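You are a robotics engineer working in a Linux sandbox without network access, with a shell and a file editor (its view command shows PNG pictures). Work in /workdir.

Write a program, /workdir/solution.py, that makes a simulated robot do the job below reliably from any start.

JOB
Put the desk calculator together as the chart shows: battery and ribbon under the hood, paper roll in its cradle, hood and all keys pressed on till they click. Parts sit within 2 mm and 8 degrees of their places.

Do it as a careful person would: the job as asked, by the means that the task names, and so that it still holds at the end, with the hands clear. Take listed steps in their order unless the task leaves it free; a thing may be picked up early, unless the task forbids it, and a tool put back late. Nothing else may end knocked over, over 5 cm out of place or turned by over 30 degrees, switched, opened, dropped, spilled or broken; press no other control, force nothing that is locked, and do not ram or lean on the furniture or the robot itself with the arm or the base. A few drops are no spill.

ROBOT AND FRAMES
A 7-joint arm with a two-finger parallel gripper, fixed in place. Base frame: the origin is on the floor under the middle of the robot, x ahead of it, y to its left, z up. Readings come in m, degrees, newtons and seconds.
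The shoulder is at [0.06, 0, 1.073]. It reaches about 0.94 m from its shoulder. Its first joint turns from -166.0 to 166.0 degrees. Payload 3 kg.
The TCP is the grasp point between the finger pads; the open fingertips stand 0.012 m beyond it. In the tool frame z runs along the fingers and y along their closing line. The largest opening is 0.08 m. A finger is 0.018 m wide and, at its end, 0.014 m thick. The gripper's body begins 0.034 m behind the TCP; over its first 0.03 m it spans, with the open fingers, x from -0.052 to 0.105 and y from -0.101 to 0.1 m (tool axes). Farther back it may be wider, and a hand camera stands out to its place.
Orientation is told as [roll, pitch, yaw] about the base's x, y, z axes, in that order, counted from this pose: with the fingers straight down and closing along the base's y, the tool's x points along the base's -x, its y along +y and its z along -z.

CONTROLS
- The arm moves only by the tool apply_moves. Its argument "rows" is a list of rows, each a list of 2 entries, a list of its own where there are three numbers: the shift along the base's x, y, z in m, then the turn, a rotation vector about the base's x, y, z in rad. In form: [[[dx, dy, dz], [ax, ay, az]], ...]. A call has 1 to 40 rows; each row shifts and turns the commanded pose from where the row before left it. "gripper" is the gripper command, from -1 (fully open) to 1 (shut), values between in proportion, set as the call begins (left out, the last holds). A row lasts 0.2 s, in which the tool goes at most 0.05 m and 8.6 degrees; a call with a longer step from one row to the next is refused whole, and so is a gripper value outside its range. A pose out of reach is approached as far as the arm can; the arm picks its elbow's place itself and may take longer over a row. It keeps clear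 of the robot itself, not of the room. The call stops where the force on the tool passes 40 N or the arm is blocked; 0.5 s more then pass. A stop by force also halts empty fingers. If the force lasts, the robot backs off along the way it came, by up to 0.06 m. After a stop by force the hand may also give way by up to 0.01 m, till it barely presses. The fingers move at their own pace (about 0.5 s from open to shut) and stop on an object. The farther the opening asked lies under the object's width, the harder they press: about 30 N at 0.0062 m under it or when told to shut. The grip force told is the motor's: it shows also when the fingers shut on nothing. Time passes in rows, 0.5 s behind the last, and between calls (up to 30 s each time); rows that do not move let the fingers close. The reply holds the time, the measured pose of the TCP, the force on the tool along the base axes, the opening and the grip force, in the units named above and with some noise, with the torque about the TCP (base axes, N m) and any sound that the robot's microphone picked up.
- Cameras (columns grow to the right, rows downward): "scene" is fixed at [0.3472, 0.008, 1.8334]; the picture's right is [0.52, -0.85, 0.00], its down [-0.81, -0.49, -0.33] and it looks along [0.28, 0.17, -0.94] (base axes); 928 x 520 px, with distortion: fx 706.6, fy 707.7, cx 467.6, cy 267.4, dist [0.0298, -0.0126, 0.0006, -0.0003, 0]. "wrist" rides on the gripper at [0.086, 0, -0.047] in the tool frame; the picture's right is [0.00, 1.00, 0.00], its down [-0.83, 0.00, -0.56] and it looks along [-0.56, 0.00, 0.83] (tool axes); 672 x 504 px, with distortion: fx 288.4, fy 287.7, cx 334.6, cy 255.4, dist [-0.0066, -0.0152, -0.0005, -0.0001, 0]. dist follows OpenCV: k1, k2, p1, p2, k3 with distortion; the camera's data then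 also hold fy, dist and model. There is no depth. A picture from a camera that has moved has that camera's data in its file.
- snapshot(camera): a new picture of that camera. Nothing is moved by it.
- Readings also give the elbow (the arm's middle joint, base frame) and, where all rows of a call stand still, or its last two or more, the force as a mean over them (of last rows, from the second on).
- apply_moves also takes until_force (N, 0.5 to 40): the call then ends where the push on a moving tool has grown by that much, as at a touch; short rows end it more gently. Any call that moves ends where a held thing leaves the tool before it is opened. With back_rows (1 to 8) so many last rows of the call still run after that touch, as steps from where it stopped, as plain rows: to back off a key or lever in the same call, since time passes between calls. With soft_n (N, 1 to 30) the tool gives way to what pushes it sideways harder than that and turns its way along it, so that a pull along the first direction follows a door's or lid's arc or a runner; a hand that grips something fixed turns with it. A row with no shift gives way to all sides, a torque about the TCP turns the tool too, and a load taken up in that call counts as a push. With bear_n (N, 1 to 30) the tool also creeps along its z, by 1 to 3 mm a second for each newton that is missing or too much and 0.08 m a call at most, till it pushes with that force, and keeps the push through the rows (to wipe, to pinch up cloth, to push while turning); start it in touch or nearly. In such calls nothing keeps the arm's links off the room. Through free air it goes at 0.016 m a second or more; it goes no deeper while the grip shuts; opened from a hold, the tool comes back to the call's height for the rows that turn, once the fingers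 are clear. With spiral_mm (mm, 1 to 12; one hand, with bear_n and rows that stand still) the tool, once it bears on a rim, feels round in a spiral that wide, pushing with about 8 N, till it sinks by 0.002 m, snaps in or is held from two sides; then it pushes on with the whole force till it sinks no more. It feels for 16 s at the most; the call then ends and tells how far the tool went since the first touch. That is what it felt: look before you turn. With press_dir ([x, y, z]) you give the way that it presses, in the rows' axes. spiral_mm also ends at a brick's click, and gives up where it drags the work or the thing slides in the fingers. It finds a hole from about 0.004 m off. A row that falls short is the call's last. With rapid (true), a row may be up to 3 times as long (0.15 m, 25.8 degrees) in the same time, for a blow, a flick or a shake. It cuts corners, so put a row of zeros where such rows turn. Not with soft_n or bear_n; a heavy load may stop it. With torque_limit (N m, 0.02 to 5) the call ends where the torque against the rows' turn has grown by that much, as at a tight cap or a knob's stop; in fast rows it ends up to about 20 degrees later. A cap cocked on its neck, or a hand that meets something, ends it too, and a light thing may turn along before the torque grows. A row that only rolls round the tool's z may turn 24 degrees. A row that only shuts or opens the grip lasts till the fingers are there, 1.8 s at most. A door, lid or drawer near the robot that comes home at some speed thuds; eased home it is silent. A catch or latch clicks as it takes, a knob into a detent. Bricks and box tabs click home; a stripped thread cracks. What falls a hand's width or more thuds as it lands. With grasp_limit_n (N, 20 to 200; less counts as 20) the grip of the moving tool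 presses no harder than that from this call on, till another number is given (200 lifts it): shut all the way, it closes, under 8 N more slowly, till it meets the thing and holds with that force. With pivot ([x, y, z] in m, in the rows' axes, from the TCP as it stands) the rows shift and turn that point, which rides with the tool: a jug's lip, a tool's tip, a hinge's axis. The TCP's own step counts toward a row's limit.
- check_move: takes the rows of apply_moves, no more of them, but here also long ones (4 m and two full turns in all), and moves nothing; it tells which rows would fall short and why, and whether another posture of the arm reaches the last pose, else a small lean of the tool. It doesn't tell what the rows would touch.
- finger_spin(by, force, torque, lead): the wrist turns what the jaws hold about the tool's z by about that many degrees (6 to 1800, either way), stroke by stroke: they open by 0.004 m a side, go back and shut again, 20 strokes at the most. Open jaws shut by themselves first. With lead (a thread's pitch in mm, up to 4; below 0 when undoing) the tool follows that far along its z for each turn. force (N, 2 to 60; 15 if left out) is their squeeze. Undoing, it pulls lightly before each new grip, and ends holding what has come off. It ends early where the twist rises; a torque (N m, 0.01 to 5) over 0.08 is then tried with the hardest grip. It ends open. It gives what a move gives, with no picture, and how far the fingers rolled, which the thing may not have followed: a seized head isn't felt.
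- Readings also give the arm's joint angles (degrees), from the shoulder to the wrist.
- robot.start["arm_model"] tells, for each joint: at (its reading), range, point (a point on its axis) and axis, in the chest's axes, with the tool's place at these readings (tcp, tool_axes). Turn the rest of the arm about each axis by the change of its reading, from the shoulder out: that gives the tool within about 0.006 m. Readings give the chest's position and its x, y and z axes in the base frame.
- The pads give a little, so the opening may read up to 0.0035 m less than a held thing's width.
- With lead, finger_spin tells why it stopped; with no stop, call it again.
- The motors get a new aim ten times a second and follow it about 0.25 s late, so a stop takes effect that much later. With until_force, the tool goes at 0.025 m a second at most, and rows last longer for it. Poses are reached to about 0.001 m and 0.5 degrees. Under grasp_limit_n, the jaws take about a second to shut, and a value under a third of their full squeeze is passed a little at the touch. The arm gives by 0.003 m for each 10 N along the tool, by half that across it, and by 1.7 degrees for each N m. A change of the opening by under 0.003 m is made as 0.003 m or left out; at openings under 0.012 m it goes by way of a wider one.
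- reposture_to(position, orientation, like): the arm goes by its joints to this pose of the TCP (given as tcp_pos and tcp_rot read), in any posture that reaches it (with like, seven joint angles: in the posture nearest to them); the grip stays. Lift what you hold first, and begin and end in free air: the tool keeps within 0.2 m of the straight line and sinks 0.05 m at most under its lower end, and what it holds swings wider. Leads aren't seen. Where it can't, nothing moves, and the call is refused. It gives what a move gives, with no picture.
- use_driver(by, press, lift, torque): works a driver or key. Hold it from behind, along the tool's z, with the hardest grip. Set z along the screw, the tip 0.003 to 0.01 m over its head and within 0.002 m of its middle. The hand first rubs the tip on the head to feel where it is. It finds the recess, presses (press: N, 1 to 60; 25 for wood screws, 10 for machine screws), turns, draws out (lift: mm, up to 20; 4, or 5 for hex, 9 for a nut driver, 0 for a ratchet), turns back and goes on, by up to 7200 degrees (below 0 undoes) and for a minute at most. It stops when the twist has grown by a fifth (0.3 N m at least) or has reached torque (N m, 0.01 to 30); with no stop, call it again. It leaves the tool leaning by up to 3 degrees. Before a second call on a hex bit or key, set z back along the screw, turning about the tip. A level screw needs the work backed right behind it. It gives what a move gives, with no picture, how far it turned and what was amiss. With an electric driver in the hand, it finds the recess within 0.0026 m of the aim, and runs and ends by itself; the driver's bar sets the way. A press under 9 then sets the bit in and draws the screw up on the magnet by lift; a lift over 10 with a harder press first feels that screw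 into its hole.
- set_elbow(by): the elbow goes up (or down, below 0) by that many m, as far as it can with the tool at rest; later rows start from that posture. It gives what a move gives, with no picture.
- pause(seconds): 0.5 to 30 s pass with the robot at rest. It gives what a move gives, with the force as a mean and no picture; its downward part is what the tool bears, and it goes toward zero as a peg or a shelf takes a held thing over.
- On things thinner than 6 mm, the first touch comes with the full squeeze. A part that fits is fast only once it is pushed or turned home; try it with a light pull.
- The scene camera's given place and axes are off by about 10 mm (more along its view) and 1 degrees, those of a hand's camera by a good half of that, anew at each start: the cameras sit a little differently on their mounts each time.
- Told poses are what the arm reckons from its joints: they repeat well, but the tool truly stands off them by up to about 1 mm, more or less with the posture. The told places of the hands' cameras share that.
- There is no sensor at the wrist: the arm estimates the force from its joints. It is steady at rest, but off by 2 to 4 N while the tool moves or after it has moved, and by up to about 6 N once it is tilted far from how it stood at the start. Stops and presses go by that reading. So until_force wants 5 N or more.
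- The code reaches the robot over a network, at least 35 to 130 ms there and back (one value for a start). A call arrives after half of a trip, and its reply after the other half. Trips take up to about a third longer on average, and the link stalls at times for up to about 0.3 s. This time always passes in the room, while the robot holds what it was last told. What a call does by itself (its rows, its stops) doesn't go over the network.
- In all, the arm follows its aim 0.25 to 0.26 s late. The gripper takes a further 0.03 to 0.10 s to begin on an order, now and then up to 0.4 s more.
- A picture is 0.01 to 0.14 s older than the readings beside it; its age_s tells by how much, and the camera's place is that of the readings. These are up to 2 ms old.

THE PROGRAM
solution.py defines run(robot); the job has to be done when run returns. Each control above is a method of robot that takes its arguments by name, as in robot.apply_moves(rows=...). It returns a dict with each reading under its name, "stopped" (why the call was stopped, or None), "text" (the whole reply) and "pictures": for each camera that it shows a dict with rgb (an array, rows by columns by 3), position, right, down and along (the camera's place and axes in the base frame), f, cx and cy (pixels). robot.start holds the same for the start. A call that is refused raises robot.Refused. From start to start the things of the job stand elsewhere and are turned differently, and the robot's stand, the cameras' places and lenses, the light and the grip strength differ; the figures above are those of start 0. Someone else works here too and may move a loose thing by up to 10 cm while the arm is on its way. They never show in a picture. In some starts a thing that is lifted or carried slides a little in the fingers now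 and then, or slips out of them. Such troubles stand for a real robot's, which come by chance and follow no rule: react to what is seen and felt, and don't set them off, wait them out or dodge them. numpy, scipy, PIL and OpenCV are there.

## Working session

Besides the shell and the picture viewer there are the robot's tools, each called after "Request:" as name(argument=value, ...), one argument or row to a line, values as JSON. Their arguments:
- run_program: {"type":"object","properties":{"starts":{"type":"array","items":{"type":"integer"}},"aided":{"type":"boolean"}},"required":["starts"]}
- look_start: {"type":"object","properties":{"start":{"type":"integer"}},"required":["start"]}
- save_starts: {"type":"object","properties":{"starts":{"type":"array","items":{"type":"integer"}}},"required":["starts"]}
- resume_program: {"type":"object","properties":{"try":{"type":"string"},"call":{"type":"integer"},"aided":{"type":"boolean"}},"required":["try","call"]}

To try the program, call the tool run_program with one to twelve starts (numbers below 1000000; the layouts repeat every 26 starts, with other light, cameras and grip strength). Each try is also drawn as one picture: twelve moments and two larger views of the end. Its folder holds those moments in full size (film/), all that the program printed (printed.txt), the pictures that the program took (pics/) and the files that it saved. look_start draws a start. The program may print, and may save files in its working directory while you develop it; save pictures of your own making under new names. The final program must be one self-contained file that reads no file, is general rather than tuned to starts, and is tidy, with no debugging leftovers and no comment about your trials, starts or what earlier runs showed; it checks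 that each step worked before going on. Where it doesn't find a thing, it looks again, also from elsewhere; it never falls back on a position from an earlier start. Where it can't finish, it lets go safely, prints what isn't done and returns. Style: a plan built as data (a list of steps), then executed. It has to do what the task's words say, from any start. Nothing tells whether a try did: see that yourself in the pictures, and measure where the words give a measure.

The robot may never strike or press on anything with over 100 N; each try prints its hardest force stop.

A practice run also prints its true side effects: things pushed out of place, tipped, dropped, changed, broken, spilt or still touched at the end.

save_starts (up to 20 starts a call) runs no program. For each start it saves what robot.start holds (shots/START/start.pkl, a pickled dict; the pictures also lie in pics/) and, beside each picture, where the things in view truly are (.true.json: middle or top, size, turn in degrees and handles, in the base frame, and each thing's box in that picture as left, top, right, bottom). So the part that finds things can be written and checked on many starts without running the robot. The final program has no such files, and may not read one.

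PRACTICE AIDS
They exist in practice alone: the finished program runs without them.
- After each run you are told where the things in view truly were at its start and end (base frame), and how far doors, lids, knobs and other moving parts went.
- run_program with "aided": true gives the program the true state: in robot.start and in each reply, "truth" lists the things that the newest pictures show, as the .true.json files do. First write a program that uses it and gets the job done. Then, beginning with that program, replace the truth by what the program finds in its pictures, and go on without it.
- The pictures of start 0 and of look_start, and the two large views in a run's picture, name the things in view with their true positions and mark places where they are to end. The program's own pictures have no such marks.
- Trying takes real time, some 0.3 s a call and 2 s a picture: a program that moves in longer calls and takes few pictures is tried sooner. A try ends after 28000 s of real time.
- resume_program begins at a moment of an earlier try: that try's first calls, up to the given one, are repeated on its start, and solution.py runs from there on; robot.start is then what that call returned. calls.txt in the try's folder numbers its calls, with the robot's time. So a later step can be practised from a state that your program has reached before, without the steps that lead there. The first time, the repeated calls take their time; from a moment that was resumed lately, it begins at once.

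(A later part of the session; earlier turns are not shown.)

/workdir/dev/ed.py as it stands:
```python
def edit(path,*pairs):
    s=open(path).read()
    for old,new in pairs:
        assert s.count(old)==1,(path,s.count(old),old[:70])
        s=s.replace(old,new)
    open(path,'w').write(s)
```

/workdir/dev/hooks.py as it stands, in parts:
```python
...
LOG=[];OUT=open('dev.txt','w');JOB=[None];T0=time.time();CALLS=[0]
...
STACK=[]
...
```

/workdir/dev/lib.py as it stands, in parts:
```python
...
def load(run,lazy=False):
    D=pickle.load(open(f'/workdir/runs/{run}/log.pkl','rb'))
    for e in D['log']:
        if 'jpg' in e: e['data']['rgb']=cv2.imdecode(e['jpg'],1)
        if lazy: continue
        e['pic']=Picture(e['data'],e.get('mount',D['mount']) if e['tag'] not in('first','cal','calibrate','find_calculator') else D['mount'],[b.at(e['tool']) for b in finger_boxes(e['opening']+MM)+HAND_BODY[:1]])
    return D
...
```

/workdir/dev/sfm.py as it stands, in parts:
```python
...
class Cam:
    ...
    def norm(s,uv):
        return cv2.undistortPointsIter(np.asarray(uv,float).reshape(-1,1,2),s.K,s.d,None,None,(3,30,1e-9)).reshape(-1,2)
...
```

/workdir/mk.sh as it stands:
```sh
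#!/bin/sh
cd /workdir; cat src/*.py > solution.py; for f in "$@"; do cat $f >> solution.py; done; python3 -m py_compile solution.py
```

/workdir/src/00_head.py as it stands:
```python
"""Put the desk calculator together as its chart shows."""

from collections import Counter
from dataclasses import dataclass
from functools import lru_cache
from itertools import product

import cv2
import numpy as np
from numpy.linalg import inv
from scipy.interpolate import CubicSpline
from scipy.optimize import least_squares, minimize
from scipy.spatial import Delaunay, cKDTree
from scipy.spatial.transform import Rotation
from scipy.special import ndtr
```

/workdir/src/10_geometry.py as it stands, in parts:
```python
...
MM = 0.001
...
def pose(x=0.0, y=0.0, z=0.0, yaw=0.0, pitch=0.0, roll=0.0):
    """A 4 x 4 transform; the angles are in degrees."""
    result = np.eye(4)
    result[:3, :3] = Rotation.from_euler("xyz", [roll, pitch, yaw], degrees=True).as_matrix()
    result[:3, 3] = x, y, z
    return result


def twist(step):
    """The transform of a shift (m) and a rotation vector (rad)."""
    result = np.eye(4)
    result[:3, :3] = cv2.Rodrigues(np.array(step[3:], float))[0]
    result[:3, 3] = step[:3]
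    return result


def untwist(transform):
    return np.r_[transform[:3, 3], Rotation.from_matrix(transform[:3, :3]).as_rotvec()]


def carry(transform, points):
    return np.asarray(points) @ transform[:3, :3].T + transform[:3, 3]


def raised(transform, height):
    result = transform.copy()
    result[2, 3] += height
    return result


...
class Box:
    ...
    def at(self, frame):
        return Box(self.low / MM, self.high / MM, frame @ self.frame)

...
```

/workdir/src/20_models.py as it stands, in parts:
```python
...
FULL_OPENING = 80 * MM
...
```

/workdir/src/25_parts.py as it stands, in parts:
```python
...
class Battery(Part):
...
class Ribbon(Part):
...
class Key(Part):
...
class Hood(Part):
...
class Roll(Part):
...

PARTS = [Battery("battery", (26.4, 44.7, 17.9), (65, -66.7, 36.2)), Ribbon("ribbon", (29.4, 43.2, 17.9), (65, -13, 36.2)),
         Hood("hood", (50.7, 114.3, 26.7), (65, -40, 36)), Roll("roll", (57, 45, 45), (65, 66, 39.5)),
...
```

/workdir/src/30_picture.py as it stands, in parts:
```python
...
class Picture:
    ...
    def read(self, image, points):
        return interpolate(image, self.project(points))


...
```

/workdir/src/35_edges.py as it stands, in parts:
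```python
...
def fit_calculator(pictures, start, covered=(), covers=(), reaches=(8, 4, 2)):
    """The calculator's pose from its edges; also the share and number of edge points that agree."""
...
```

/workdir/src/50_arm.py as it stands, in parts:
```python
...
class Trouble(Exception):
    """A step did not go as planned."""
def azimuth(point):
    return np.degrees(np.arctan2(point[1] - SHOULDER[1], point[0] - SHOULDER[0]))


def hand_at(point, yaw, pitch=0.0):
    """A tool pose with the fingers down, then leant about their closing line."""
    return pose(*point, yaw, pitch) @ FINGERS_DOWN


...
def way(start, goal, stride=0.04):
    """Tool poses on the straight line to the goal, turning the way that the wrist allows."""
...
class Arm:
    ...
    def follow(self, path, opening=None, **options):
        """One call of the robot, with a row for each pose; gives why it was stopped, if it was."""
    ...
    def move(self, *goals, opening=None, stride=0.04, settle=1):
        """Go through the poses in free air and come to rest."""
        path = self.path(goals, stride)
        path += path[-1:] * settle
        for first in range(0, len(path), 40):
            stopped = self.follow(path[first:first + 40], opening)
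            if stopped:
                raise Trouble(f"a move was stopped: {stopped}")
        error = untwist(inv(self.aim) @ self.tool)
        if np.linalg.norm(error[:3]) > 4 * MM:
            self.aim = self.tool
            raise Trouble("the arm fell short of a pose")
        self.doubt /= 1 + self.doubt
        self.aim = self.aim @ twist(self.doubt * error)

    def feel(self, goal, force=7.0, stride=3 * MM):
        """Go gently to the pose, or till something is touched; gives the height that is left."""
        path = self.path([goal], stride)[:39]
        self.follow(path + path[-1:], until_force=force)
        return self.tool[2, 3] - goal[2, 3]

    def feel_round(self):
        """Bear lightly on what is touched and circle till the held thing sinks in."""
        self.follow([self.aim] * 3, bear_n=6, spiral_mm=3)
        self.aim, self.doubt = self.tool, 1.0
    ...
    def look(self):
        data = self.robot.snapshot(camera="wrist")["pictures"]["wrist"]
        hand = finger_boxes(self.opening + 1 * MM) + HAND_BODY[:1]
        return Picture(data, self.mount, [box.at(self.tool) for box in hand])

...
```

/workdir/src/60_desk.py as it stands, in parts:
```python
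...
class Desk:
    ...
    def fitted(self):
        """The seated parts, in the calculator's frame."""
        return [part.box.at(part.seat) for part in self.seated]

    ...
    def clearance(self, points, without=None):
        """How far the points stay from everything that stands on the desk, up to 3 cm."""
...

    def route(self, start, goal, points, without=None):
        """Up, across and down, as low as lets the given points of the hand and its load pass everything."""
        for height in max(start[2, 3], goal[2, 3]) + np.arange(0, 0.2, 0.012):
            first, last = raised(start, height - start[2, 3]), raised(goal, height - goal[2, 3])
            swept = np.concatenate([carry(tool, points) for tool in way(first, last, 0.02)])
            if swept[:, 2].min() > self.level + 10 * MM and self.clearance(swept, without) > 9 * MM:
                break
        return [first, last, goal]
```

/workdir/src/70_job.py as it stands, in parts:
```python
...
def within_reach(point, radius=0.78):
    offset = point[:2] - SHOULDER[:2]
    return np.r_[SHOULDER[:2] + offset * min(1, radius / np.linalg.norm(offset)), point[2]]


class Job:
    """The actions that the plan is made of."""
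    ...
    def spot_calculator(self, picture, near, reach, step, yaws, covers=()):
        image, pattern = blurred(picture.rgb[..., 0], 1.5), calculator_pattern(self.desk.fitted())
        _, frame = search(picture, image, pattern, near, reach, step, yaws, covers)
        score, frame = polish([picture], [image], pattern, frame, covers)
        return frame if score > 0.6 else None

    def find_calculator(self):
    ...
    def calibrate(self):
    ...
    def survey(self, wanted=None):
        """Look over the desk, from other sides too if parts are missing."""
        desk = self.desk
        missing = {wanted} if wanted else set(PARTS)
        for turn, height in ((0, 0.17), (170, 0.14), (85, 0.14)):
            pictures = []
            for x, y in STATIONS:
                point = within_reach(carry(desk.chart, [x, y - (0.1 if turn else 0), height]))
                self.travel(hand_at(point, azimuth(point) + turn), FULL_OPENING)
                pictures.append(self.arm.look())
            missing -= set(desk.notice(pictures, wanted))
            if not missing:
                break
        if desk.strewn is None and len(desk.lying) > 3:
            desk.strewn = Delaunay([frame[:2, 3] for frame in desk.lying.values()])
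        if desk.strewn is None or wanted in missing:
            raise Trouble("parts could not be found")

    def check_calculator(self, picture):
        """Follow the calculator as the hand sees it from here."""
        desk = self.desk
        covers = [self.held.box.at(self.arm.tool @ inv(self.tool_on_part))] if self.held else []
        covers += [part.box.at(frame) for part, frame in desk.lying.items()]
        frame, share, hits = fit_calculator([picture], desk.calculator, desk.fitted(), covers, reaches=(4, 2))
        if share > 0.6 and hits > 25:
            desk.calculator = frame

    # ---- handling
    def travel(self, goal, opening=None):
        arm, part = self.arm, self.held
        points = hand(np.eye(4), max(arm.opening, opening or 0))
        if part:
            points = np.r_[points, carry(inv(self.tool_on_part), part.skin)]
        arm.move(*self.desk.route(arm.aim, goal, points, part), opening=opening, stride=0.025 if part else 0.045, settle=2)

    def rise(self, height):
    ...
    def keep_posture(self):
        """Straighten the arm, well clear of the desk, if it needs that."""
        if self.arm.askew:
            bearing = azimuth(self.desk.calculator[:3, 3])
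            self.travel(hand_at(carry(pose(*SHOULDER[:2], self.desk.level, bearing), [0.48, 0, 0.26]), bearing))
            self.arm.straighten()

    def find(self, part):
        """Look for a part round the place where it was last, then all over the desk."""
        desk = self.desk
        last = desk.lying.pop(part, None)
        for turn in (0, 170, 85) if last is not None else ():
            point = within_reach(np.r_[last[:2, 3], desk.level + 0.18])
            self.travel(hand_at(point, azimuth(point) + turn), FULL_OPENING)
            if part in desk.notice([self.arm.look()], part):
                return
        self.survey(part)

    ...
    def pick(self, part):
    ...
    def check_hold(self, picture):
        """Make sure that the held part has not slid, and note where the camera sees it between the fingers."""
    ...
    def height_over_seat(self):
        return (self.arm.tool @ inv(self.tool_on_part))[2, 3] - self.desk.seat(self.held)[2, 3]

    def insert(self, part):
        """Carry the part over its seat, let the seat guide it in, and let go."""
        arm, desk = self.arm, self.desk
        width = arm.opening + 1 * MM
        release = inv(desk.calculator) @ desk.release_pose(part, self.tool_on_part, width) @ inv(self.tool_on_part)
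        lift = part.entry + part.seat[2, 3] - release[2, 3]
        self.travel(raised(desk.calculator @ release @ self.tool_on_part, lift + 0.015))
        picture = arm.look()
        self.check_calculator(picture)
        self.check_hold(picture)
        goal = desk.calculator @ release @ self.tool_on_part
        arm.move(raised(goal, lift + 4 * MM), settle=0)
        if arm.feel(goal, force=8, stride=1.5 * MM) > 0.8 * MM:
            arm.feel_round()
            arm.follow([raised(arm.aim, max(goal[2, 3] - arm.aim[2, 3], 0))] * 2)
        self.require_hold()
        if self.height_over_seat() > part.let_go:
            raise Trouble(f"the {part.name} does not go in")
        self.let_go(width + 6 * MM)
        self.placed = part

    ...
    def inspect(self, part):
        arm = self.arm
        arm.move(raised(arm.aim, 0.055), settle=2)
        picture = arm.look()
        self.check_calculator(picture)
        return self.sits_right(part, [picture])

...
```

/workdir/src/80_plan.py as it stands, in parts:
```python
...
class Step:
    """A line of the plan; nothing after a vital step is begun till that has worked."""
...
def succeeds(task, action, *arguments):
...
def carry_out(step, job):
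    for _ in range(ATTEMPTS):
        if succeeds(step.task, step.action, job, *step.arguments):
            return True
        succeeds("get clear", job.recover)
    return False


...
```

View /tmp/a.png

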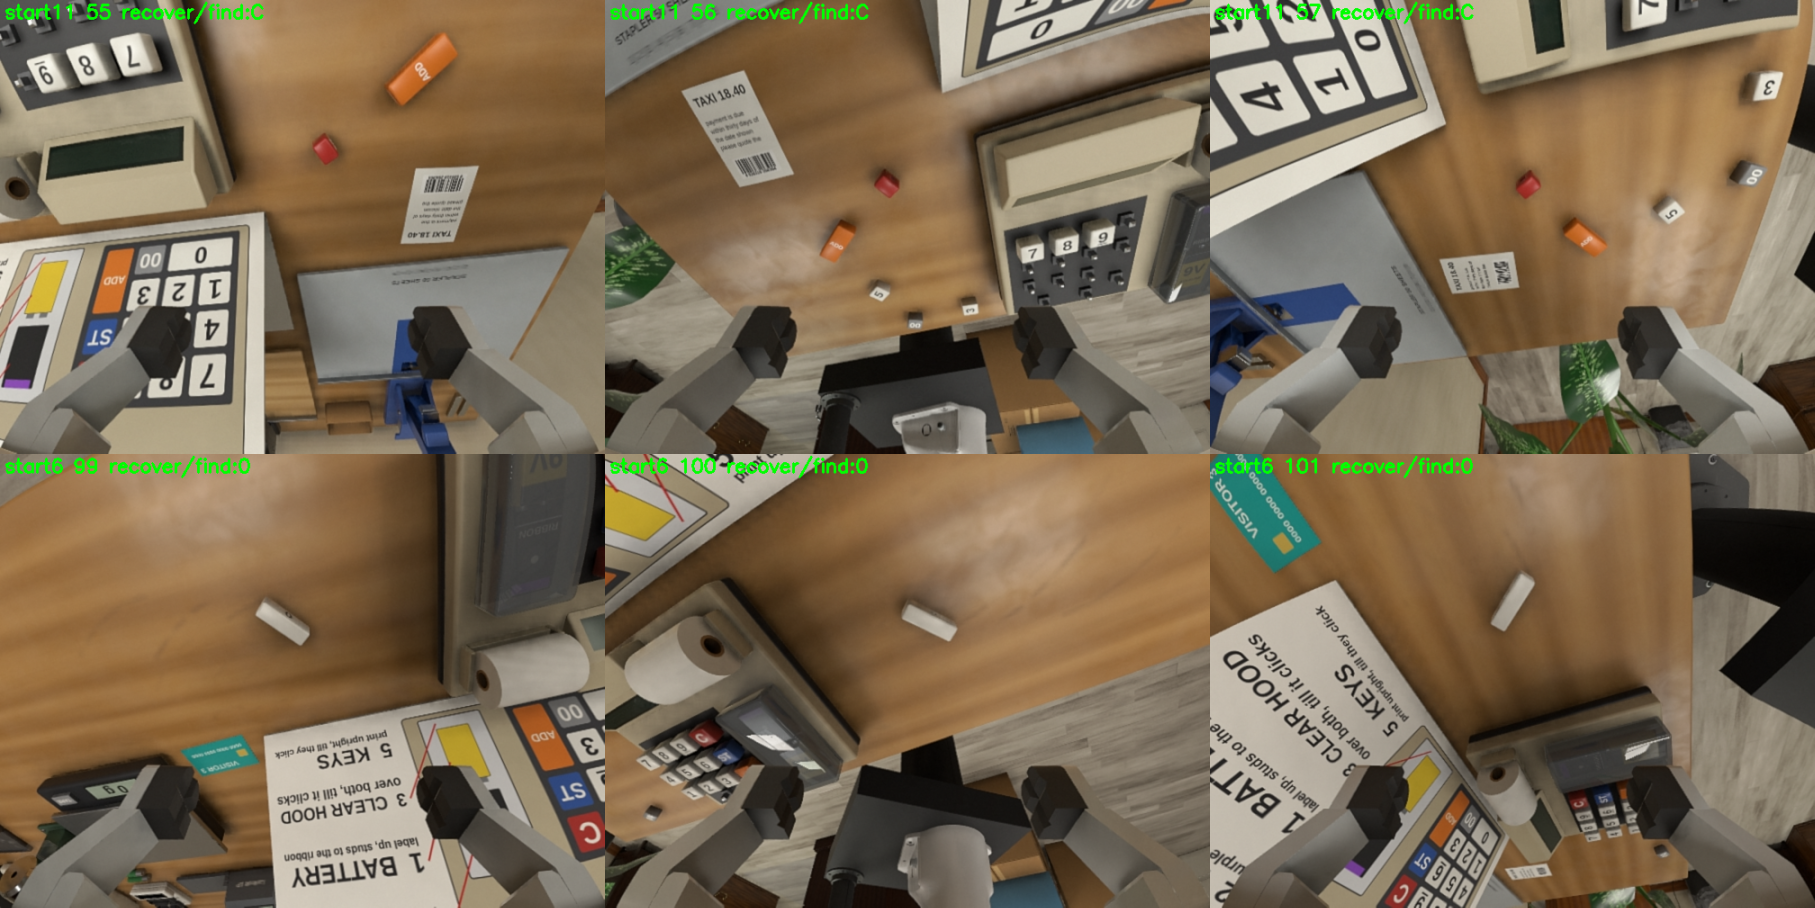

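```bash
cd /workdir && for s in 1 2 3 4 5 6 7 8 10 11 12 14; do awk -v s=$s '/insert:/{p=$1} /spiral/{print s,p,substr(prev,index(prev,"[")),"=>",substr($0,index($0,"["),70)} {prev=$0}' runs/016_start$s/dev.txt | sed 's/q([^)]*)//g; s/TOUCH.*by/T/' | cut -c1-200; done; grep -h "fit_calculator" runs/016_start1/dev.txt | awk '{gsub(/[\[\(\x27,]/,""); if (sqrt($3*$3+$4*$4)>0.9 || $10<0.8) print NR,$0}' | head; python3 - <<'EOF'
import pickle
D=pickle.load(open('runs/016_start11/log.pkl','rb'))
for t in D['log'][55]['truth']:
    if 'clear' in t['name'] or 'seven' in t['name']: print(t)
EOF
```

```text
1 insert:ribbon [64.83 -2.46 57.90 | 0.1 0.1 89.6] e(-0.2 -0.4 0.8) w29.2 F(1 1 2)    => [61.73 -4.33 57.59 | 0.2 -0.1 90.0] e(-3.2 -2.3 0.5) w29.2 F(-0 1 5) q
1 insert:roll [65.08 65.47 81.99 | -0.2 -0.1 90.2] e(0.1 -0.4 1.0) w56.5 F(0 -0 2)    => [63.13 66.14 81.59 | -0.4 -0.3 90.6] e(-1.8 0.3 0.7) w56.5 F(-1 -0 5) 
1 insert:7 [-80.85 2.27 63.77 | -0.0 -0.1 180.0] e(0.4 -0.1 1.0) w17.6 F(-1 2 3)    => [-81.73 1.92 63.87 | -0.1 0.6 179.9] e(-0.5 -0.5 1.1) w17.6 F(-2 0 7) 
1 insert:8 [-53.00 2.01 69.52 | -0.2 0.1 -90.1] e(0.2 -0.5 1.7) w17.6 F(1 -0 4)    => [-52.54 0.94 66.82 | -1.1 0.3 -89.7] e(0.6 -1.6 -1.0) w17.6 F(1 0 8) q
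1 insert:C [3.26 2.26 68.72 | -0.0 -0.0 90.1] e(0.4 -0.4 0.9) w17.6 F(1 1 3)    => [3.27 1.97 66.92 | 1.2 0.1 90.2] e(0.4 -0.7 -0.9) w17.6 F(0 1 7) q(77 
1 insert:0 [-66.38 -81.70 68.52 | 0.0 -0.1 90.1] e(0.4 -0.4 5.4) w45.7 F(-0 1 0)   T => [-67.26 -82.15 64.13 | -0.1 -0.1 90.4] e(-0.5 -0.8 -4.4) w45.7 F(1 -1 
2 insert:7 [-81.14 3.12 64.04 | -0.1 0.1 90.1] e(0.1 -0.3 0.9) w17.7 F(-1 1 2)    => [-81.95 2.83 63.84 | -0.8 0.3 90.1] e(-0.7 -0.6 0.7) w17.7 F(-1 -1 6) 
2 insert:8 [-52.59 2.84 68.56 | 0.0 0.0 -0.0] e(-0.2 -0.0 5.2) w17.7 F(1 1 -0)   T => [-53.48 2.33 64.16 | -0.2 -0.6 0.1] e(-1.2 -0.5 -4.4) w17.7 F(0 0 5) q
2 insert:9 [-24.34 2.74 69.41 | 0.0 -0.1 -0.1] e(0.3 0.0 6.1) w17.7 F(0 1 1)   T => [-25.43 2.47 64.51 | -0.1 -0.0 0.2] e(-0.8 -0.2 -4.9) w17.7 F(-1 -1 6)
2 insert:0 [-66.93 -81.73 69.81 | 0.0 0.1 89.7] e(0.6 -1.0 5.9) w45.8 F(0 1 1)   TOUCH  10: the force on the tool changed b => [-67.09 -82.79 65.72 | 0.1 -0.3 89.7] e(0.4 -2.0 -4.1) w45.8 F(-0 -1 6
3 insert:7 [-80.72 3.29 63.87 | 0.1 -0.1 89.8] e(0.0 0.2 0.9) w18.0 F(3 1 3)    => [-80.29 2.58 64.07 | 0.2 -0.6 90.4] e(0.5 -0.4 1.1) w18.0 F(2 0 7) q(5
3 insert:C [3.45 3.39 68.13 | 0.1 0.1 -0.3] e(0.9 0.4 4.5) w18.0 F(-0 0 2)   T => [3.74 2.54 63.53 | 0.7 0.2 -0.2] e(1.2 -0.4 -4.6) w18.0 F(-1 -0 5) q(6
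4 insert:7 [-81.29 3.59 64.16 | -0.0 -0.2 90.0] e(0.3 0.4 0.8) w17.7 F(0 0 3)   TOUCH  10: the force on the tool changed b => [-81.97 4.04 64.06 | -0.3 0.0 89.9] e(-0.4 0.9 -0.1) w17.7 F(-1 -0 7) 
4 insert:9 [-25.06 3.89 68.04 | 0.1 -0.1 179.8] e(-0.3 0.3 5.0) w17.7 F(-1 1 1)   TOUCH  10: the force on the tool changed b => [-25.05 2.83 63.74 | -0.6 -0.3 179.9] e(-0.3 -0.8 -4.3) w17.7 F(-1 0 5
4 insert:C [2.42 3.06 68.94 | -0.1 -0.1 89.8] e(-0.1 0.2 0.9) w17.7 F(1 1 4)    => [3.52 2.66 66.44 | 1.5 0.1 90.7] e(1.0 -0.2 -1.6) w17.7 F(0 -0 7) q(64
4 insert:2 [-52.94 -52.36 69.01 | -0.2 0.3 -89.9] e(0.2 0.8 1.3) w17.7 F(2 -0 3)    => [-50.70 -52.96 66.31 | -1.4 -0.9 -89.2] e(2.4 0.3 -1.4) w17.7 F(0 -1 5
4 insert:0 [-67.39 -80.97 64.08 | 0.1 -0.0 90.1] e(-0.1 0.3 1.1) w45.9 F(-0 -1 3)    => [-67.14 -81.59 64.28 | 0.4 -0.5 90.2] e(0.2 -0.3 1.4) w45.9 F(-1 -1 6)
5 insert:roll [65.66 66.80 82.21 | 0.1 -0.0 90.0] e(-0.0 0.8 1.4) w56.3 F(-0 1 1)    => [65.73 66.45 82.01 | -0.1 -0.7 89.9] e(0.1 0.4 1.3) w56.3 F(1 2 4) q(1
5 insert:8 [-53.17 2.85 69.46 | -0.2 -0.2 90.0] e(-0.2 0.4 1.4) w17.8 F(1 1 2)    => [-52.39 4.33 66.76 | 1.1 0.7 90.4] e(0.6 1.9 -1.3) w17.8 F(1 0 5) q(23
5 insert:9 [-24.08 3.74 68.41 | -0.3 -0.3 -0.1] e(1.1 0.3 4.9) w17.8 F(-1 -0 -0)   T => [-23.16 3.81 64.51 | -0.8 -0.1 -0.1] e(2.1 0.4 -3.9) w17.8 F(-0 -1 4) 
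5 insert:C [3.01 3.52 63.99 | 0.1 -0.1 0.2] e(0.0 0.1 1.1) w17.8 F(-0 0 1)    => [3.15 2.95 63.99 | 0.4 0.1 0.0] e(0.2 -0.6 1.2) w17.8 F(-1 -0 5) q(38 
5 insert:4 [-80.76 -24.06 63.90 | -0.0 -0.0 90.0] e(0.1 0.6 0.9) w17.8 F(1 -2 1)    => [-80.90 -23.49 64.10 | -0.1 0.3 89.9] e(0.0 1.2 1.1) w17.8 F(1 -1 5) q
5 insert:ST [3.28 -23.96 69.14 | -0.0 -0.2 89.9] e(0.3 0.7 1.1) w17.8 F(1 -0 1)    => [4.41 -24.39 65.74 | 2.0 0.3 90.0] e(1.5 0.2 -2.3) w17.8 F(-0 -1 4) q(
5 insert:1 [-80.95 -51.47 65.21 | -0.1 -0.0 89.7] e(0.0 1.4 2.2) w17.8 F(1 1 2)    => [-80.88 -50.83 65.21 | -0.0 0.5 89.7] e(0.1 2.1 2.3) w17.8 F(0 1 5) q(
5 insert:3 [-25.08 -52.43 69.17 | 0.1 -0.1 0.1] e(-0.0 0.2 1.1) w17.8 F(1 -2 1)    => [-23.53 -52.86 66.57 | 0.6 -0.4 -0.3] e(1.5 -0.2 -1.5) w17.8 F(1 -2 5)
5 insert:0 [-66.12 -80.72 69.72 | 0.1 -0.2 -0.1] e(1.0 0.3 1.7) w17.8 F(-0 -0 2)    => [-65.63 -81.07 66.32 | 1.4 -0.0 0.5] e(1.5 -0.0 -1.7) w17.8 F(-0 -0 4)
6 insert:hood [64.54 -39.22 62.20 | -0.0 0.4 -89.7] e(-0.1 0.8 0.8) w51.2 F(2 1 1)    => [64.11 -38.22 62.20 | 0.7 -0.5 -90.1] e(-0.5 1.8 0.9) w51.2 F(1 -2 6) 
6 insert:roll [64.98 66.22 81.51 | -0.2 0.0 90.1] e(0.4 0.4 1.1) w56.6 F(-3 -2 2)    => [66.46 64.88 81.61 | 0.1 -0.6 90.4] e(1.9 -1.0 1.2) w56.6 F(-3 -3 4) q
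6 insert:7 [-81.85 3.72 68.63 | 0.3 0.0 90.0] e(-0.2 0.9 5.0) w17.9 F(1 -1 2)   T => [-80.92 3.79 64.03 | 0.4 -0.3 90.2] e(0.8 1.0 -4.6) w17.9 F(1 -1 7) q(
6 insert:C [2.92 4.18 64.42 | -0.2 -0.1 0.2] e(-0.6 0.4 1.2) w17.9 F(0 -3 3)    => [2.29 3.54 64.52 | -0.1 -0.3 -0.0] e(-1.2 -0.3 1.3) w17.9 F(-1 -3 6) q
6 insert:4 [-81.73 -23.80 69.45 | -0.1 -0.0 90.2] e(-0.2 0.7 6.2) w17.9 F(1 -1 -0)   T => [-81.03 -25.22 64.55 | 0.0 -0.6 89.7] e(0.4 -0.7 -4.9) w17.9 F(0 -2 5)
6 insert:1 [-81.77 -51.58 68.12 | 0.0 -0.1 89.8] e(0.1 0.6 5.0) w17.9 F(0 -1 0)   T => [-81.63 -51.02 64.22 | -0.2 0.5 89.9] e(0.2 1.2 -3.9) w17.9 F(1 -3 6) 
7 insert:battery [64.78 -66.64 58.30 | -0.2 -0.1 90.1] e(-0.3 -0.1 1.4) w25.5 F(-1 -1 3)    => [65.83 -67.57 56.50 | -0.0 0.7 89.6] e(0.8 -1.1 -0.4) w25.5 F(-0 -2 6)
7 insert:roll [64.96 66.09 82.38 | -0.1 0.1 90.0] e(-0.3 0.4 1.8) w56.4 F(-2 -0 4)    => [64.25 63.27 81.78 | 0.0 -0.6 90.6] e(-1.0 -2.5 1.2) w56.4 F(0 0 6) q(
7 insert:7 [-80.96 2.12 64.12 | 0.0 0.2 -0.1] e(-0.2 -0.0 0.8) w17.7 F(-0 -1 2)    => [-81.74 1.76 64.42 | 0.6 -0.4 -0.1] e(-1.0 -0.4 1.2) w17.7 F(-1 -0 5) 
7 insert:8 [-51.79 2.53 64.30 | -0.2 -0.1 -0.1] e(0.8 0.1 1.0) w17.7 F(3 -1 2)    => [-51.65 1.82 64.50 | 0.6 -0.2 -0.1] e(1.0 -0.6 1.1) w17.7 F(1 -2 5) q(
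7 insert:9 [-25.64 2.52 68.18 | 0.1 0.1 0.1] e(-0.3 -0.0 5.0) w17.7 F(-1 -1 0)   T => [-26.06 1.67 64.18 | 0.6 -0.5 -0.4] e(-0.7 -0.9 -4.0) w17.7 F(-2 -1 4)
7 insert:C [4.04 2.66 68.02 | 0.3 0.0 0.2] e(0.9 0.6 4.9) w17.7 F(-0 -2 0)   TOUCH  10: the force on the tool changed b => [4.68 1.74 63.63 | 0.6 0.0 0.4] e(1.6 -0.3 -4.4) w17.7 F(1 -2 4) q(31 
7 insert:4 [-80.97 -25.46 68.85 | 0.1 -0.0 90.2] e(-0.2 -0.5 5.9) w17.7 F(0 -2 -0)   T => [-81.18 -26.52 63.45 | 0.1 -0.1 90.3] e(-0.4 -1.5 -5.4) w17.7 F(-0 -3 
7 insert:1 [-80.33 -53.18 64.46 | 0.1 0.1 90.1] e(0.1 0.2 0.8) w17.7 F(1 -1 0)    => [-80.89 -53.61 64.56 | -0.2 -0.3 89.9] e(-0.4 -0.2 0.9) w17.7 F(0 -1 4
7 insert:ADD [3.57 -75.67 67.40 | 0.1 20.1 90.0] e(0.3 -0.1 2.3) w18.3 F(-0 -1 2)   T => [3.01 -78.37 62.61 | 0.1 19.6 89.6] e(-0.3 -2.8 -4.8) w18.3 F(1 -0 6) 
7 insert:0 [-66.58 -81.30 67.72 | 0.0 -0.1 90.1] e(0.2 -0.1 4.9) w45.9 F(1 0 0)   T => [-67.29 -82.01 63.62 | -0.2 -0.6 90.0] e(-0.5 -0.8 -4.1) w45.9 F(-1 0 
8 insert:battery [65.10 -66.06 58.46 | -0.0 0.1 -90.3] e(0.2 0.6 1.4) w25.6 F(-1 1 2)   T => [65.67 -69.17 56.56 | -0.2 -0.5 -90.0] e(0.8 -2.5 -1.9) w25.6 F(-1 1 6
8 insert:ribbon [65.73 -24.69 63.18 | 0.1 -10.7 90.0] e(0.5 0.0 5.8) w29.2 F(1 0 -0)   TOUCH  10: the force on the tool changed b => [64.95 -24.77 57.48 | 0.1 -10.2 90.1] e(-0.3 -0.0 -5.7) w29.2 F(-2 
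8 insert:roll [65.42 66.11 81.91 | 0.4 -0.1 90.0] e(0.0 0.0 1.5) w56.5 F(-2 -2 6)    => [64.30 62.01 82.62 | -0.1 -0.1 89.5] e(-1.1 -4.1 2.3) w56.5 F(-0 1 6) 
10 insert:roll [65.52 66.61 81.59 | -0.0 -0.1 89.8] e(-0.0 0.3 0.9) w56.6 F(0 -1 0)    => [66.79 65.19 82.39 | 0.3 -0.7 90.2] e(1.2 -1.2 1.7) w56.6 F(0 -1 4) q(
10 insert:8 [-52.16 4.41 68.42 | -0.1 -0.0 -0.1] e(0.7 0.6 5.2) w18.2 F(2 -0 0)   T => [-51.10 3.21 63.42 | 0.1 0.3 0.5] e(1.7 -0.6 -5.0) w18.2 F(1 -1 5) q(9
10 insert:9 [-23.95 3.99 67.77 | -0.1 0.1 -0.1] e(1.1 0.2 4.6) w18.2 F(0 -2 2)   T => [-23.18 3.50 63.17 | -0.0 0.3 0.4] e(1.9 -0.3 -4.6) w18.2 F(0 -1 5) q(
10 insert:1 [-80.67 -52.37 68.66 | 0.0 -0.1 90.1] e(-0.2 0.2 5.3) w17.9 F(-1 2 0)   T => [-79.76 -53.85 64.46 | 0.1 -0.7 90.1] e(0.7 -1.3 -4.2) w17.9 F(0 1 5) 
10 insert:3 [-25.14 -52.30 68.97 | 0.1 0.1 179.8] e(-0.0 0.3 0.9) w17.9 F(-0 -2 3)    => [-23.66 -53.08 67.17 | -0.8 -0.3 -179.7] e(1.4 -0.4 -0.9) w17.9 F(0 -2
10 insert:0 [-66.79 -80.45 69.37 | 0.1 -0.0 -89.8] e(-0.3 0.8 6.1) w45.8 F(-0 -0 2)   T => [-66.58 -79.67 65.07 | 0.3 -0.2 -89.9] e(-0.1 1.6 -4.3) w45.8 F(0 -1 5
11 insert:hood [64.38 -38.02 61.98 | -0.1 30.0 89.9] e(-0.1 -0.6 1.1) w51.1 F(0 -3 4)    => [64.69 -40.82 62.08 | 0.1 29.7 89.6] e(0.2 -3.4 1.3) w51.1 F(1 0 7) q(
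11 insert:roll [65.20 65.34 82.10 | -0.1 0.0 90.0] e(0.6 -0.4 1.5) w56.3 F(1 1 4)    => [64.31 63.93 82.40 | -0.2 -0.8 90.0] e(-0.3 -1.9 1.8) w56.3 F(2 1 5) q
11 insert:9 [-25.23 3.47 68.43 | 0.1 0.1 0.0] e(-0.5 0.4 5.4) w17.8 F(-0 1 0)   T => [-25.52 2.87 63.83 | 0.4 0.4 0.2] e(-0.7 -0.2 -4.6) w17.8 F(-0 0 5) q(
11 insert:ST [2.15 -24.46 68.44 | 0.1 -0.1 -0.2] e(-0.8 0.6 4.8) w17.8 F(0 1 1)   T => [1.66 -24.86 63.74 | 0.3 -0.1 -0.5] e(-1.3 0.2 -4.7) w17.8 F(-1 1 5) q
14 insert:ribbon [65.28 -12.86 63.56 | -0.0 -0.1 89.9] e(0.3 0.0 6.7) w29.3 F(-0 -0 0)   T => [65.14 -13.43 57.06 | -0.0 0.2 89.9] e(0.1 -0.5 -6.5) w29.3 F(-1 -1 4)
14 insert:roll [64.55 65.74 81.74 | -0.0 -0.1 89.8] e(-0.2 -0.2 1.2) w56.6 F(2 -2 3)    => [65.33 64.40 81.95 | -0.0 -0.7 89.8] e(0.6 -1.6 1.4) w56.6 F(1 -2 6) q
14 insert:9 [-24.88 3.44 64.47 | 0.0 0.0 179.9] e(-0.1 -0.1 1.3) w17.9 F(-0 -1 -0)   T => [-24.67 2.38 64.27 | -0.8 -0.2 179.9] e(0.1 -1.1 -0.2) w17.9 F(-2 -2 6
14 insert:C [2.49 2.99 67.91 | -0.0 0.2 0.2] e(-0.5 0.3 4.7) w17.9 F(1 -1 -2)   T => [2.35 2.28 63.71 | 0.7 0.2 0.1] e(-0.6 -0.5 -4.2) w17.9 F(0 -2 3) q(85
14 insert:4 [-81.66 -25.19 64.39 | 0.0 0.3 90.1] e(-0.1 -0.2 0.9) w17.9 F(1 -3 1)   TOUCH  10: the force on the tool changed b => [-81.30 -25.26 64.39 | 0.4 -0.1 90.4] e(0.3 -0.2 0.0) w17.9 F(2 -3 5) 
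14 insert:ADD [2.25 -66.72 68.62 | -0.2 0.1 89.8] e(-0.0 0.1 0.8) w17.9 F(1 -2 2)    => [2.68 -67.71 67.22 | 0.8 -0.6 90.1] e(0.4 -0.9 -0.6) w17.9 F(0 -2 7) q
1      -> fit_calculator -0.45 0.85 -0.51 | -0.0 -0.0 -0.5] 0.99 161)
5      -> fit_calculator -2.89 -0.73 -0.05 | -0.0 0.0 -0.5] 1.0 142)
12      -> fit_calculator 0.27 1.01 0.06 | 0.0 -0.0 -0.1] 0.98 43)
{'name': 'seven keycap', 'centre': [0.23, 0.562, 0.828], 'size': [0.019, 0.019, 0.014], 'yaw': 0.0, 'tilt': 0, 'foot_top_z': [0.821, 0.835]}
{'name': 'clear keycap', 'centre': [0.125, 0.643, 0.789], 'size': [0.019, 0.019, 0.014], 'yaw': 30.0, 'tilt': 90, 'foot_top_z': [0.78, 0.799]}
```

```bash
cd /workdir && grep -n -B9 -A14 "TROUBLE insert:4" runs/016_start10/dev.txt | grep -v "TROUBLE ins" | cut -c1-175
```

```text
397-   #237 t403 n1 op0  [175.74 12.32 21.14 | 0.0 -10.3 -150.0] e(-0.2 0.2 0.0) w18.2 F(0 0 -1) q(7 27 -126)  
398-     -> pick [-6.28 0.00 20.93 | 0.0 -10.0 0.0] from [600.06 345.45 780.27 | 0.1 -0.1 164.9]
399-  insert:4 real 467
400-   #238 t410 n36   [-87.56 -25.05 85.73 | -0.1 -10.2 0.2] e(-0.3 -0.0 -0.2) w18.2 F(0 -1 1) q(66 -7 111)  
401-   #239 look 59
402-     -> fit_calculator ('[-0.00 -0.29 0.36 | -0.0 0.0 0.0]', 1.0, 65)
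403-     -> fit_part ('[-2.07 -0.64 0.47 | 0.1 1.8 0.1]', 0.89, 0.88)
404-   #240 t411 n1   [-87.65 -24.52 75.17 | -0.1 -10.2 -0.3] e(-0.4 -0.1 0.2) w18.2 F(-1 0 -0) q(66 -8 111)  
405-   #241 t413 n6  uf [-86.88 -24.01 68.97 | -0.1 -10.3 -0.3] e(0.4 0.4 0.5) w18.2 F(2 -1 2) q(66 -8 112)  
408- recover real 480
409-   #242 t414 n2   [-87.39 -24.21 98.97 | 0.1 -9.9 -0.2] e(-0.2 0.2 0.5) w18.2 F(-0 0 -2) q(65 -7 111)  
410-  set_down real 482
411-   #243 t422 n34   [172.23 9.46 32.18 | -0.1 -10.1 -150.4] e(0.2 -0.4 -0.6) w18.2 F(-0 0 -1) q(6 28 -125)  
412-   #244 t424 n8  uf [172.00 9.84 21.18 | -0.1 -10.1 -150.4] e(0.0 -0.1 0.9) w18.2 F(-1 -0 0) q(7 27 -125)  
413-   #245 t425 n1 op28  [172.00 9.98 19.78 | -0.1 -10.0 -149.9] e(0.0 0.1 -0.5) w28.3 F(-0 -0 1) q(7 27 -125)  
414-   #246 t426 n3   [171.66 9.90 60.38 | -0.1 -10.0 -149.9] e(-0.4 0.1 0.1) w28.3 F(0 -0 -1) q(6 28 -126)  
415- install:4 real 495
416-  pick:4 real 495
417-   approach:4 real 495
418-     -> plan_grip ('[-6.32 0.00 20.96 | 0.0 -10.0 0.0]', True, 31)
419-   #247 t428 n6 op31  [120.06 -19.64 121.04 | -0.1 -10.0 -149.9] e(0.2 -0.1 0.2) w31.3 F(1 -1 -0) q(5 33 -124)  
420-   #248 look 60
```

```bash
cd /workdir && python3 - <<'EOF'
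import sys; sys.path.insert(0,'dev')
from ed import edit
s=open('src/25_parts.py').read()
i=s.index('PARTS = [')
s=s[:i]+'''# In the chart's order; the keys so that nearly each one has room for the fingers on two opposite sides.
PARTS = [Battery("battery", (26.4, 44.7, 17.9), (65, -66.7, 36.2)),
         Ribbon("ribbon", (29.4, 43.2, 17.9), (65, -13, 36.2)),
         Hood("hood", (50.7, 114.3, 26.7), (65, -40, 36)),
         Roll("roll", (57, 45, 45), (65, 66, 39.5)),
         Key("1", -81, -53), Key("2", -53, -53), Key("0", -67, -81, wide=46.7), Key("ADD", 3, -67, long=46.7),
         Key("00", -25, -81), Key("C", 3, 3), Key("9", -25, 3), Key("ST", 3, -25), Key("7", -81, 3),
         Key("8", -53, 3), Key("4", -81, -25), Key("6", -25, -25), Key("3", -25, -53), Key("5", -53, -25)]
'''
open('src/25_parts.py','w').write(s)

s=open('src/60_desk.py').read()
i=s.index('    def route(')
s=s[:i]+'''    def route(self, start, goal, points, stride, without=None):
        """Poses from start to goal in one arch, as low as lets given points of the hand and its load pass everything."""
        line = way(start, goal, stride)
        lowest = []
        for tool in line[:-1]:
            lift = max(0, self.level + 10 * MM - carry(tool, points)[:, 2].min())
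            while lift < 0.25 and self.clearance(carry(raised(tool, lift), points), without) < 9 * MM:
                lift += 6 * MM
            lowest.append(tool[2, 3] + lift if lift else self.level)
        line = [start, *line]
        heights = maximum_filter1d(np.r_[self.level, lowest, self.level], 3)
        heights = np.maximum(heights, [tool[2, 3] for tool in line])
        heights = np.minimum(np.maximum.accumulate(heights), np.maximum.accumulate(heights[::-1])[::-1])
        return [raised(tool, height - tool[2, 3]) for tool, height in zip(line, heights)] + [goal]
'''
open('src/60_desk.py','w').write(s)
edit('src/00_head.py',('from scipy.optimize','from scipy.ndimage import maximum_filter1d\nfrom scipy.optimize'))
edit('src/50_arm.py',
('''        path = self.path(goals, stride)
        path += path[-1:] * settle
        for first in range(0, len(path), 40):
            stopped = self.follow(path[first:first + 40], opening)
            if stopped:
                raise Trouble(f"a move was stopped: {stopped}")
        error = untwist(inv(self.aim) @ self.tool)
        if np.linalg.norm(error[:3]) > 4 * MM:
            self.aim = self.tool
            raise Trouble("the arm fell short of a pose")
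        self.doubt /= 1 + self.doubt
        self.aim = self.aim @ twist(self.doubt * error)
''','''        path = self.path(goals, stride)
        for _ in range(3):
            self.pass_through(path + path[-1:] * settle, opening)
            error = untwist(inv(self.aim) @ self.tool)
            miss = np.linalg.norm(error[:3])
            if miss < 2.5 * MM:
                self.doubt /= 1 + self.doubt
                self.aim = self.aim @ twist(self.doubt * error)
                return
            self.pass_through([self.aim] * 2)
            self.aim, self.doubt = self.tool, 1.0
            if miss > 12 * MM:
                break
            path = self.path(goals[-1:], stride)
        raise Trouble("the arm fell short of a pose")

    def pass_through(self, path, opening=None):
        for first in range(0, len(path), 40):
            stopped = self.follow(path[first:first + 40], opening)
            if stopped:
                raise Trouble(f"a move was stopped: {stopped}")
'''))
edit('src/70_job.py',
('''        arm.move(*self.desk.route(arm.aim, goal, points, part), opening=opening, stride=0.025 if part else 0.045, settle=2)
''','''        stride = 0.025 if part else 0.04
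        arm.move(*self.desk.route(arm.aim, goal, points, 0.8 * stride, part), opening=opening, stride=stride, settle=2)
'''),
('''for turn, height in ((0, 0.17), (170, 0.14), (85, 0.14)):''','''for turn, height in ((0, 0.17), (155, 0.14), (80, 0.14)):'''),
('''                point = within_reach(carry(desk.chart, [x, y - (0.1 if turn else 0), height]))
''','''                point = within_reach(carry(desk.chart, [x, y - (0.1 if turn else 0), height]))
                self.keep_posture()
'''),
('for turn in (0, 170, 85) if last','for turn in (0, 155, 80) if last'),
('''        if arm.feel(goal, force=8, stride=1.5 * MM) > 0.8 * MM:
''','''        if arm.feel(goal, force=8, stride=1.5 * MM) > 0.8 * MM and self.height_over_seat() > 3 * MM:
'''),
('''        if self.height_over_seat() > part.let_go:''','''        if self.height_over_seat() > part.let_go + 0.3 * MM:'''),
('''        frame, share, hits = fit_calculator([picture], desk.calculator, desk.fitted(), covers, reaches=(4, 2))
        if share > 0.6 and hits > 25:
            desk.calculator = frame
''','''        for reaches in ((4, 2), (18, 9, 4, 2)):
            frame, share, hits = fit_calculator([picture], desk.calculator, desk.fitted(), covers, reaches)
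            if share > 0.8 and hits > 25:
                desk.calculator = frame
                return True
        return share > 0.6 or hits < 25 * share
'''),
('''        arm.move(raised(arm.aim, 0.055), settle=2)
        picture = arm.look()
        self.check_calculator(picture)
''','''        arm.move(raised(arm.aim, 0.055), settle=2)
        picture = arm.look()
        self.check_calculator(picture)
'''),
)
EOF
grep -h "fit_calculator" runs/016_start*/dev.txt | python3 -c "
import sys,re,numpy as np
A=np.array([[float(x) for x in re.findall(r'-?\d+\.?\d*',l.split('fit_calculator')[1])] for l in sys.stdin])
print(len(A)); print(np.percentile(A[:,6],[0,1,2,5,10,25,50]),np.percentile(A[:,7],[0,1,2,5,10,25,50]))
print(A[(A[:,6]<0.8)|(A[:,7]<26)][:40].round(2).tolist())"
```

```text
377
[0.86   0.8876 0.9052 0.95   0.966  0.98   1.    ] [19.   37.   40.52 44.8  50.   60.   76.  ]
[[0.28, 0.31, 0.59, -0.0, 0.0, 0.0, 1.0, 19.0]]
```

```bash
cd /workdir && cat > dev/m1.py <<'EOF'
import pickle,sys,numpy as np,glob
for run in sys.argv[1:]:
    D=pickle.load(open(f'{run}/log.pkl','rb')); last={}; out=[]
    for i,e in enumerate(D['log']):
        for t in e['truth'] or []:
            c=np.array(t['centre']); n=t['name']
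            if n in last and np.linalg.norm(c-last[n][0])>0.003 and c[2]<0.815 and last[n][0][2]<0.815 and not e['held']:
                out.append('%s %d-%d %s d%.0f'%(n.split()[0] if 'roll' not in n and 'hood' not in n else n[-4:],last[n][1],i,e['tag'].split('/')[-1],np.linalg.norm(c-last[n][0])*1e3))
            last[n]=(c,i)
    txt=open(f'{run}/dev.txt').read()
    print(run[5:],'set_downs',txt.count('set_down real'),'finds',txt.count(' find:'),out)
EOF
python3 dev/m1.py runs/016_start*
```

```text
016_start1 set_downs 3 finds 0 ['desk 25-26 inspect:ribbon d3', 'four 52-53 approach:4 d49', 'two 75-76 approach:2 d88', 'three 81-82 approach:3 d5']
016_start10 set_downs 2 finds 1 ['seven 40-41 approach:7 d10']
016_start11 set_downs 5 finds 17 ['block 20-21 approach:battery d4', 'ribbon 26-27 approach:ribbon d184', 'clear 54-55 find:C d46']
016_start12 set_downs 0 finds 0 ['ribbon 23-24 approach:ribbon d73']
016_start14 set_downs 0 finds 1 ['nine 43-44 approach:9 d81']
016_start2 set_downs 5 finds 0 ['ribbon 23-24 approach:ribbon d51', 'two 77-78 approach:2 d123']
016_start3 set_downs 4 finds 0 ['eight 40-41 approach:8 d26', 'eight 43-44 approach:8 d5', 'two 77-78 approach:2 d102']
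016_start4 set_downs 1 finds 0 ['ribbon 34-35 approach:ribbon d31', 'ribbon 38-39 approach:ribbon d128']
016_start5 set_downs 3 finds 4 ['ribbon 24-25 approach:ribbon d117', 'one 73-74 find:1 d17', 'two 80-81 approach:2 d57']
016_start6 set_downs 3 finds 16 ['ribbon 23-24 approach:ribbon d64', 'six 64-65 find:6 d113', 'six 67-68 approach:6 d21', 'two 81-82 approach:2 d11']
016_start7 set_downs 1 finds 1 ['four 52-53 approach:4 d94']
016_start8 set_downs 0 finds 14 []
```

```bash
cd /workdir && python3 - <<'EOF'
import sys; sys.path.insert(0,'dev')
from ed import edit
edit('src/70_job.py',
('''        """Follow the calculator as the hand sees it from here."""''','''        """Follow the calculator as the hand sees it from here; gives whether it is still about where it was."""'''),
('''            if share > 0.8 and hits > 25:
                desk.calculator = frame
                return True
        return share > 0.6 or hits < 25 * share
''','''            if share > 0.75:
                desk.calculator = frame if hits > 25 else desk.calculator
                return True
        return False

    def relocate_calculator(self):
        """Look for the calculator round its last place."""
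        desk, middle = self.desk, self.desk.calculator[:3, 3]
        for turn in (0, 155, 80):
            self.travel(hand_at(within_reach(middle + [0, 0, 0.2]), azimuth(middle) + turn))
            picture = self.arm.look()
            if self.check_calculator(picture):
                return
            frame = self.spot_calculator(picture, middle, 0.15, 0.004, range(0, 360, 5), self.load())
            if frame is not None:
                frame, share, _ = fit_calculator([picture], frame, desk.fitted(), self.load(), (16, 8, 4, 2))
                if share > 0.7:
                    desk.calculator = frame
                    return
        raise Trouble("the calculator is no longer where it was")

    def load(self):
        """The box of the held part, if there is one."""
        return [self.held.box.at(self.arm.tool @ inv(self.tool_on_part))] if self.held else []
'''),
('''        covers = [self.held.box.at(self.arm.tool @ inv(self.tool_on_part))] if self.held else []
        covers += [part.box.at(frame) for part, frame in desk.lying.items()]
''','''        covers = self.load() + [part.box.at(frame) for part, frame in desk.lying.items()]
'''),
('''        self.check_calculator(picture)
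        self.check_hold(picture)
''','''        self.check_hold(picture)
        if not self.check_calculator(picture):
            self.relocate_calculator()
            self.travel(raised(desk.calculator @ release @ self.tool_on_part, lift + 0.015))
'''),
)
EOF
cat > dev/exp4.py <<'EOF'

# drop experiment
def run(robot):
    job=Job(robot); arm,desk=job.arm,job.desk; JOB[0]=job
    try:
        job.find_calculator(); job.calibrate(); job.survey()
        rng=np.random.default_rng(int(abs(robot.start['tcp_pos'][0])*1e4+desk.calculator[0,3]*1e4))
        n=int(rng.choice([0,3,7,10]))
        print('seated keys',n)
        todo=list(PARTS[2:4])+list(PARTS[4:4+n])
        for part in todo:
            carry_out(Step(part.name,Job.install,(part,)),job)
        rest=list(PARTS[4+n:]); rng.shuffle(rest)
        spots=[]
        for part in rest[:7]+list(PARTS[:2]):
            try:
                job.pick(part)
                for _ in range(200):
                    xy=rng.uniform((-100,-100),(35,35)) if isinstance(part,Key) else rng.uniform((-90,-90),(90,90))
                    if all(np.linalg.norm(xy-s)>55 for s in spots): break
                else: xy=rng.uniform((-100,-100),(100,100))
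                spots.append(xy)
                p=carry(desk.calculator,[*xy*MM,0.0]); a=rng.uniform(0,360)
                goal=hand_at(p+[0,0,0.021+0.066+rng.uniform(0,0.012)+(0.02 if xy[1]>25 or xy[0]>25 else 0)],azimuth(p)+rng.uniform(-60,120),rng.uniform(-12,12))
                d=carry(pose(yaw=a),[0.04,0,0])
                job.travel(pose(*-d+[0,0,0.01])@goal)
                arm.follow(arm.path([pose(*d)@goal],0.02),opening=arm.opening+0.02)
                job.held=None
                arm.aim=arm.tool
                STACK.append('drop:'+part.name)
                arm.move(raised(arm.aim,0.04))
                for turn in (0,-80,80,160):
                    q=hand_at(p+[0,0,0.15],azimuth(p)+turn)
                    arm.move(q,opening=FULL_OPENING,settle=2); arm.look()
                STACK.pop()
            except Trouble as t:
                print(part.name,t); succeeds('clear',job.recover) if job.held is None or arm.opening>0.005 else setattr(job,'held',None)
    except Exception: print(traceback.format_exc()[-900:])
    pickle.dump(dict(log=LOG,mount=arm.mount,calc=desk.calculator,chart=desk.chart),open('log.pkl','wb'))
EOF
./mk.sh dev/hooks.py dev/exp4.py
```

```text
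(no output)
```

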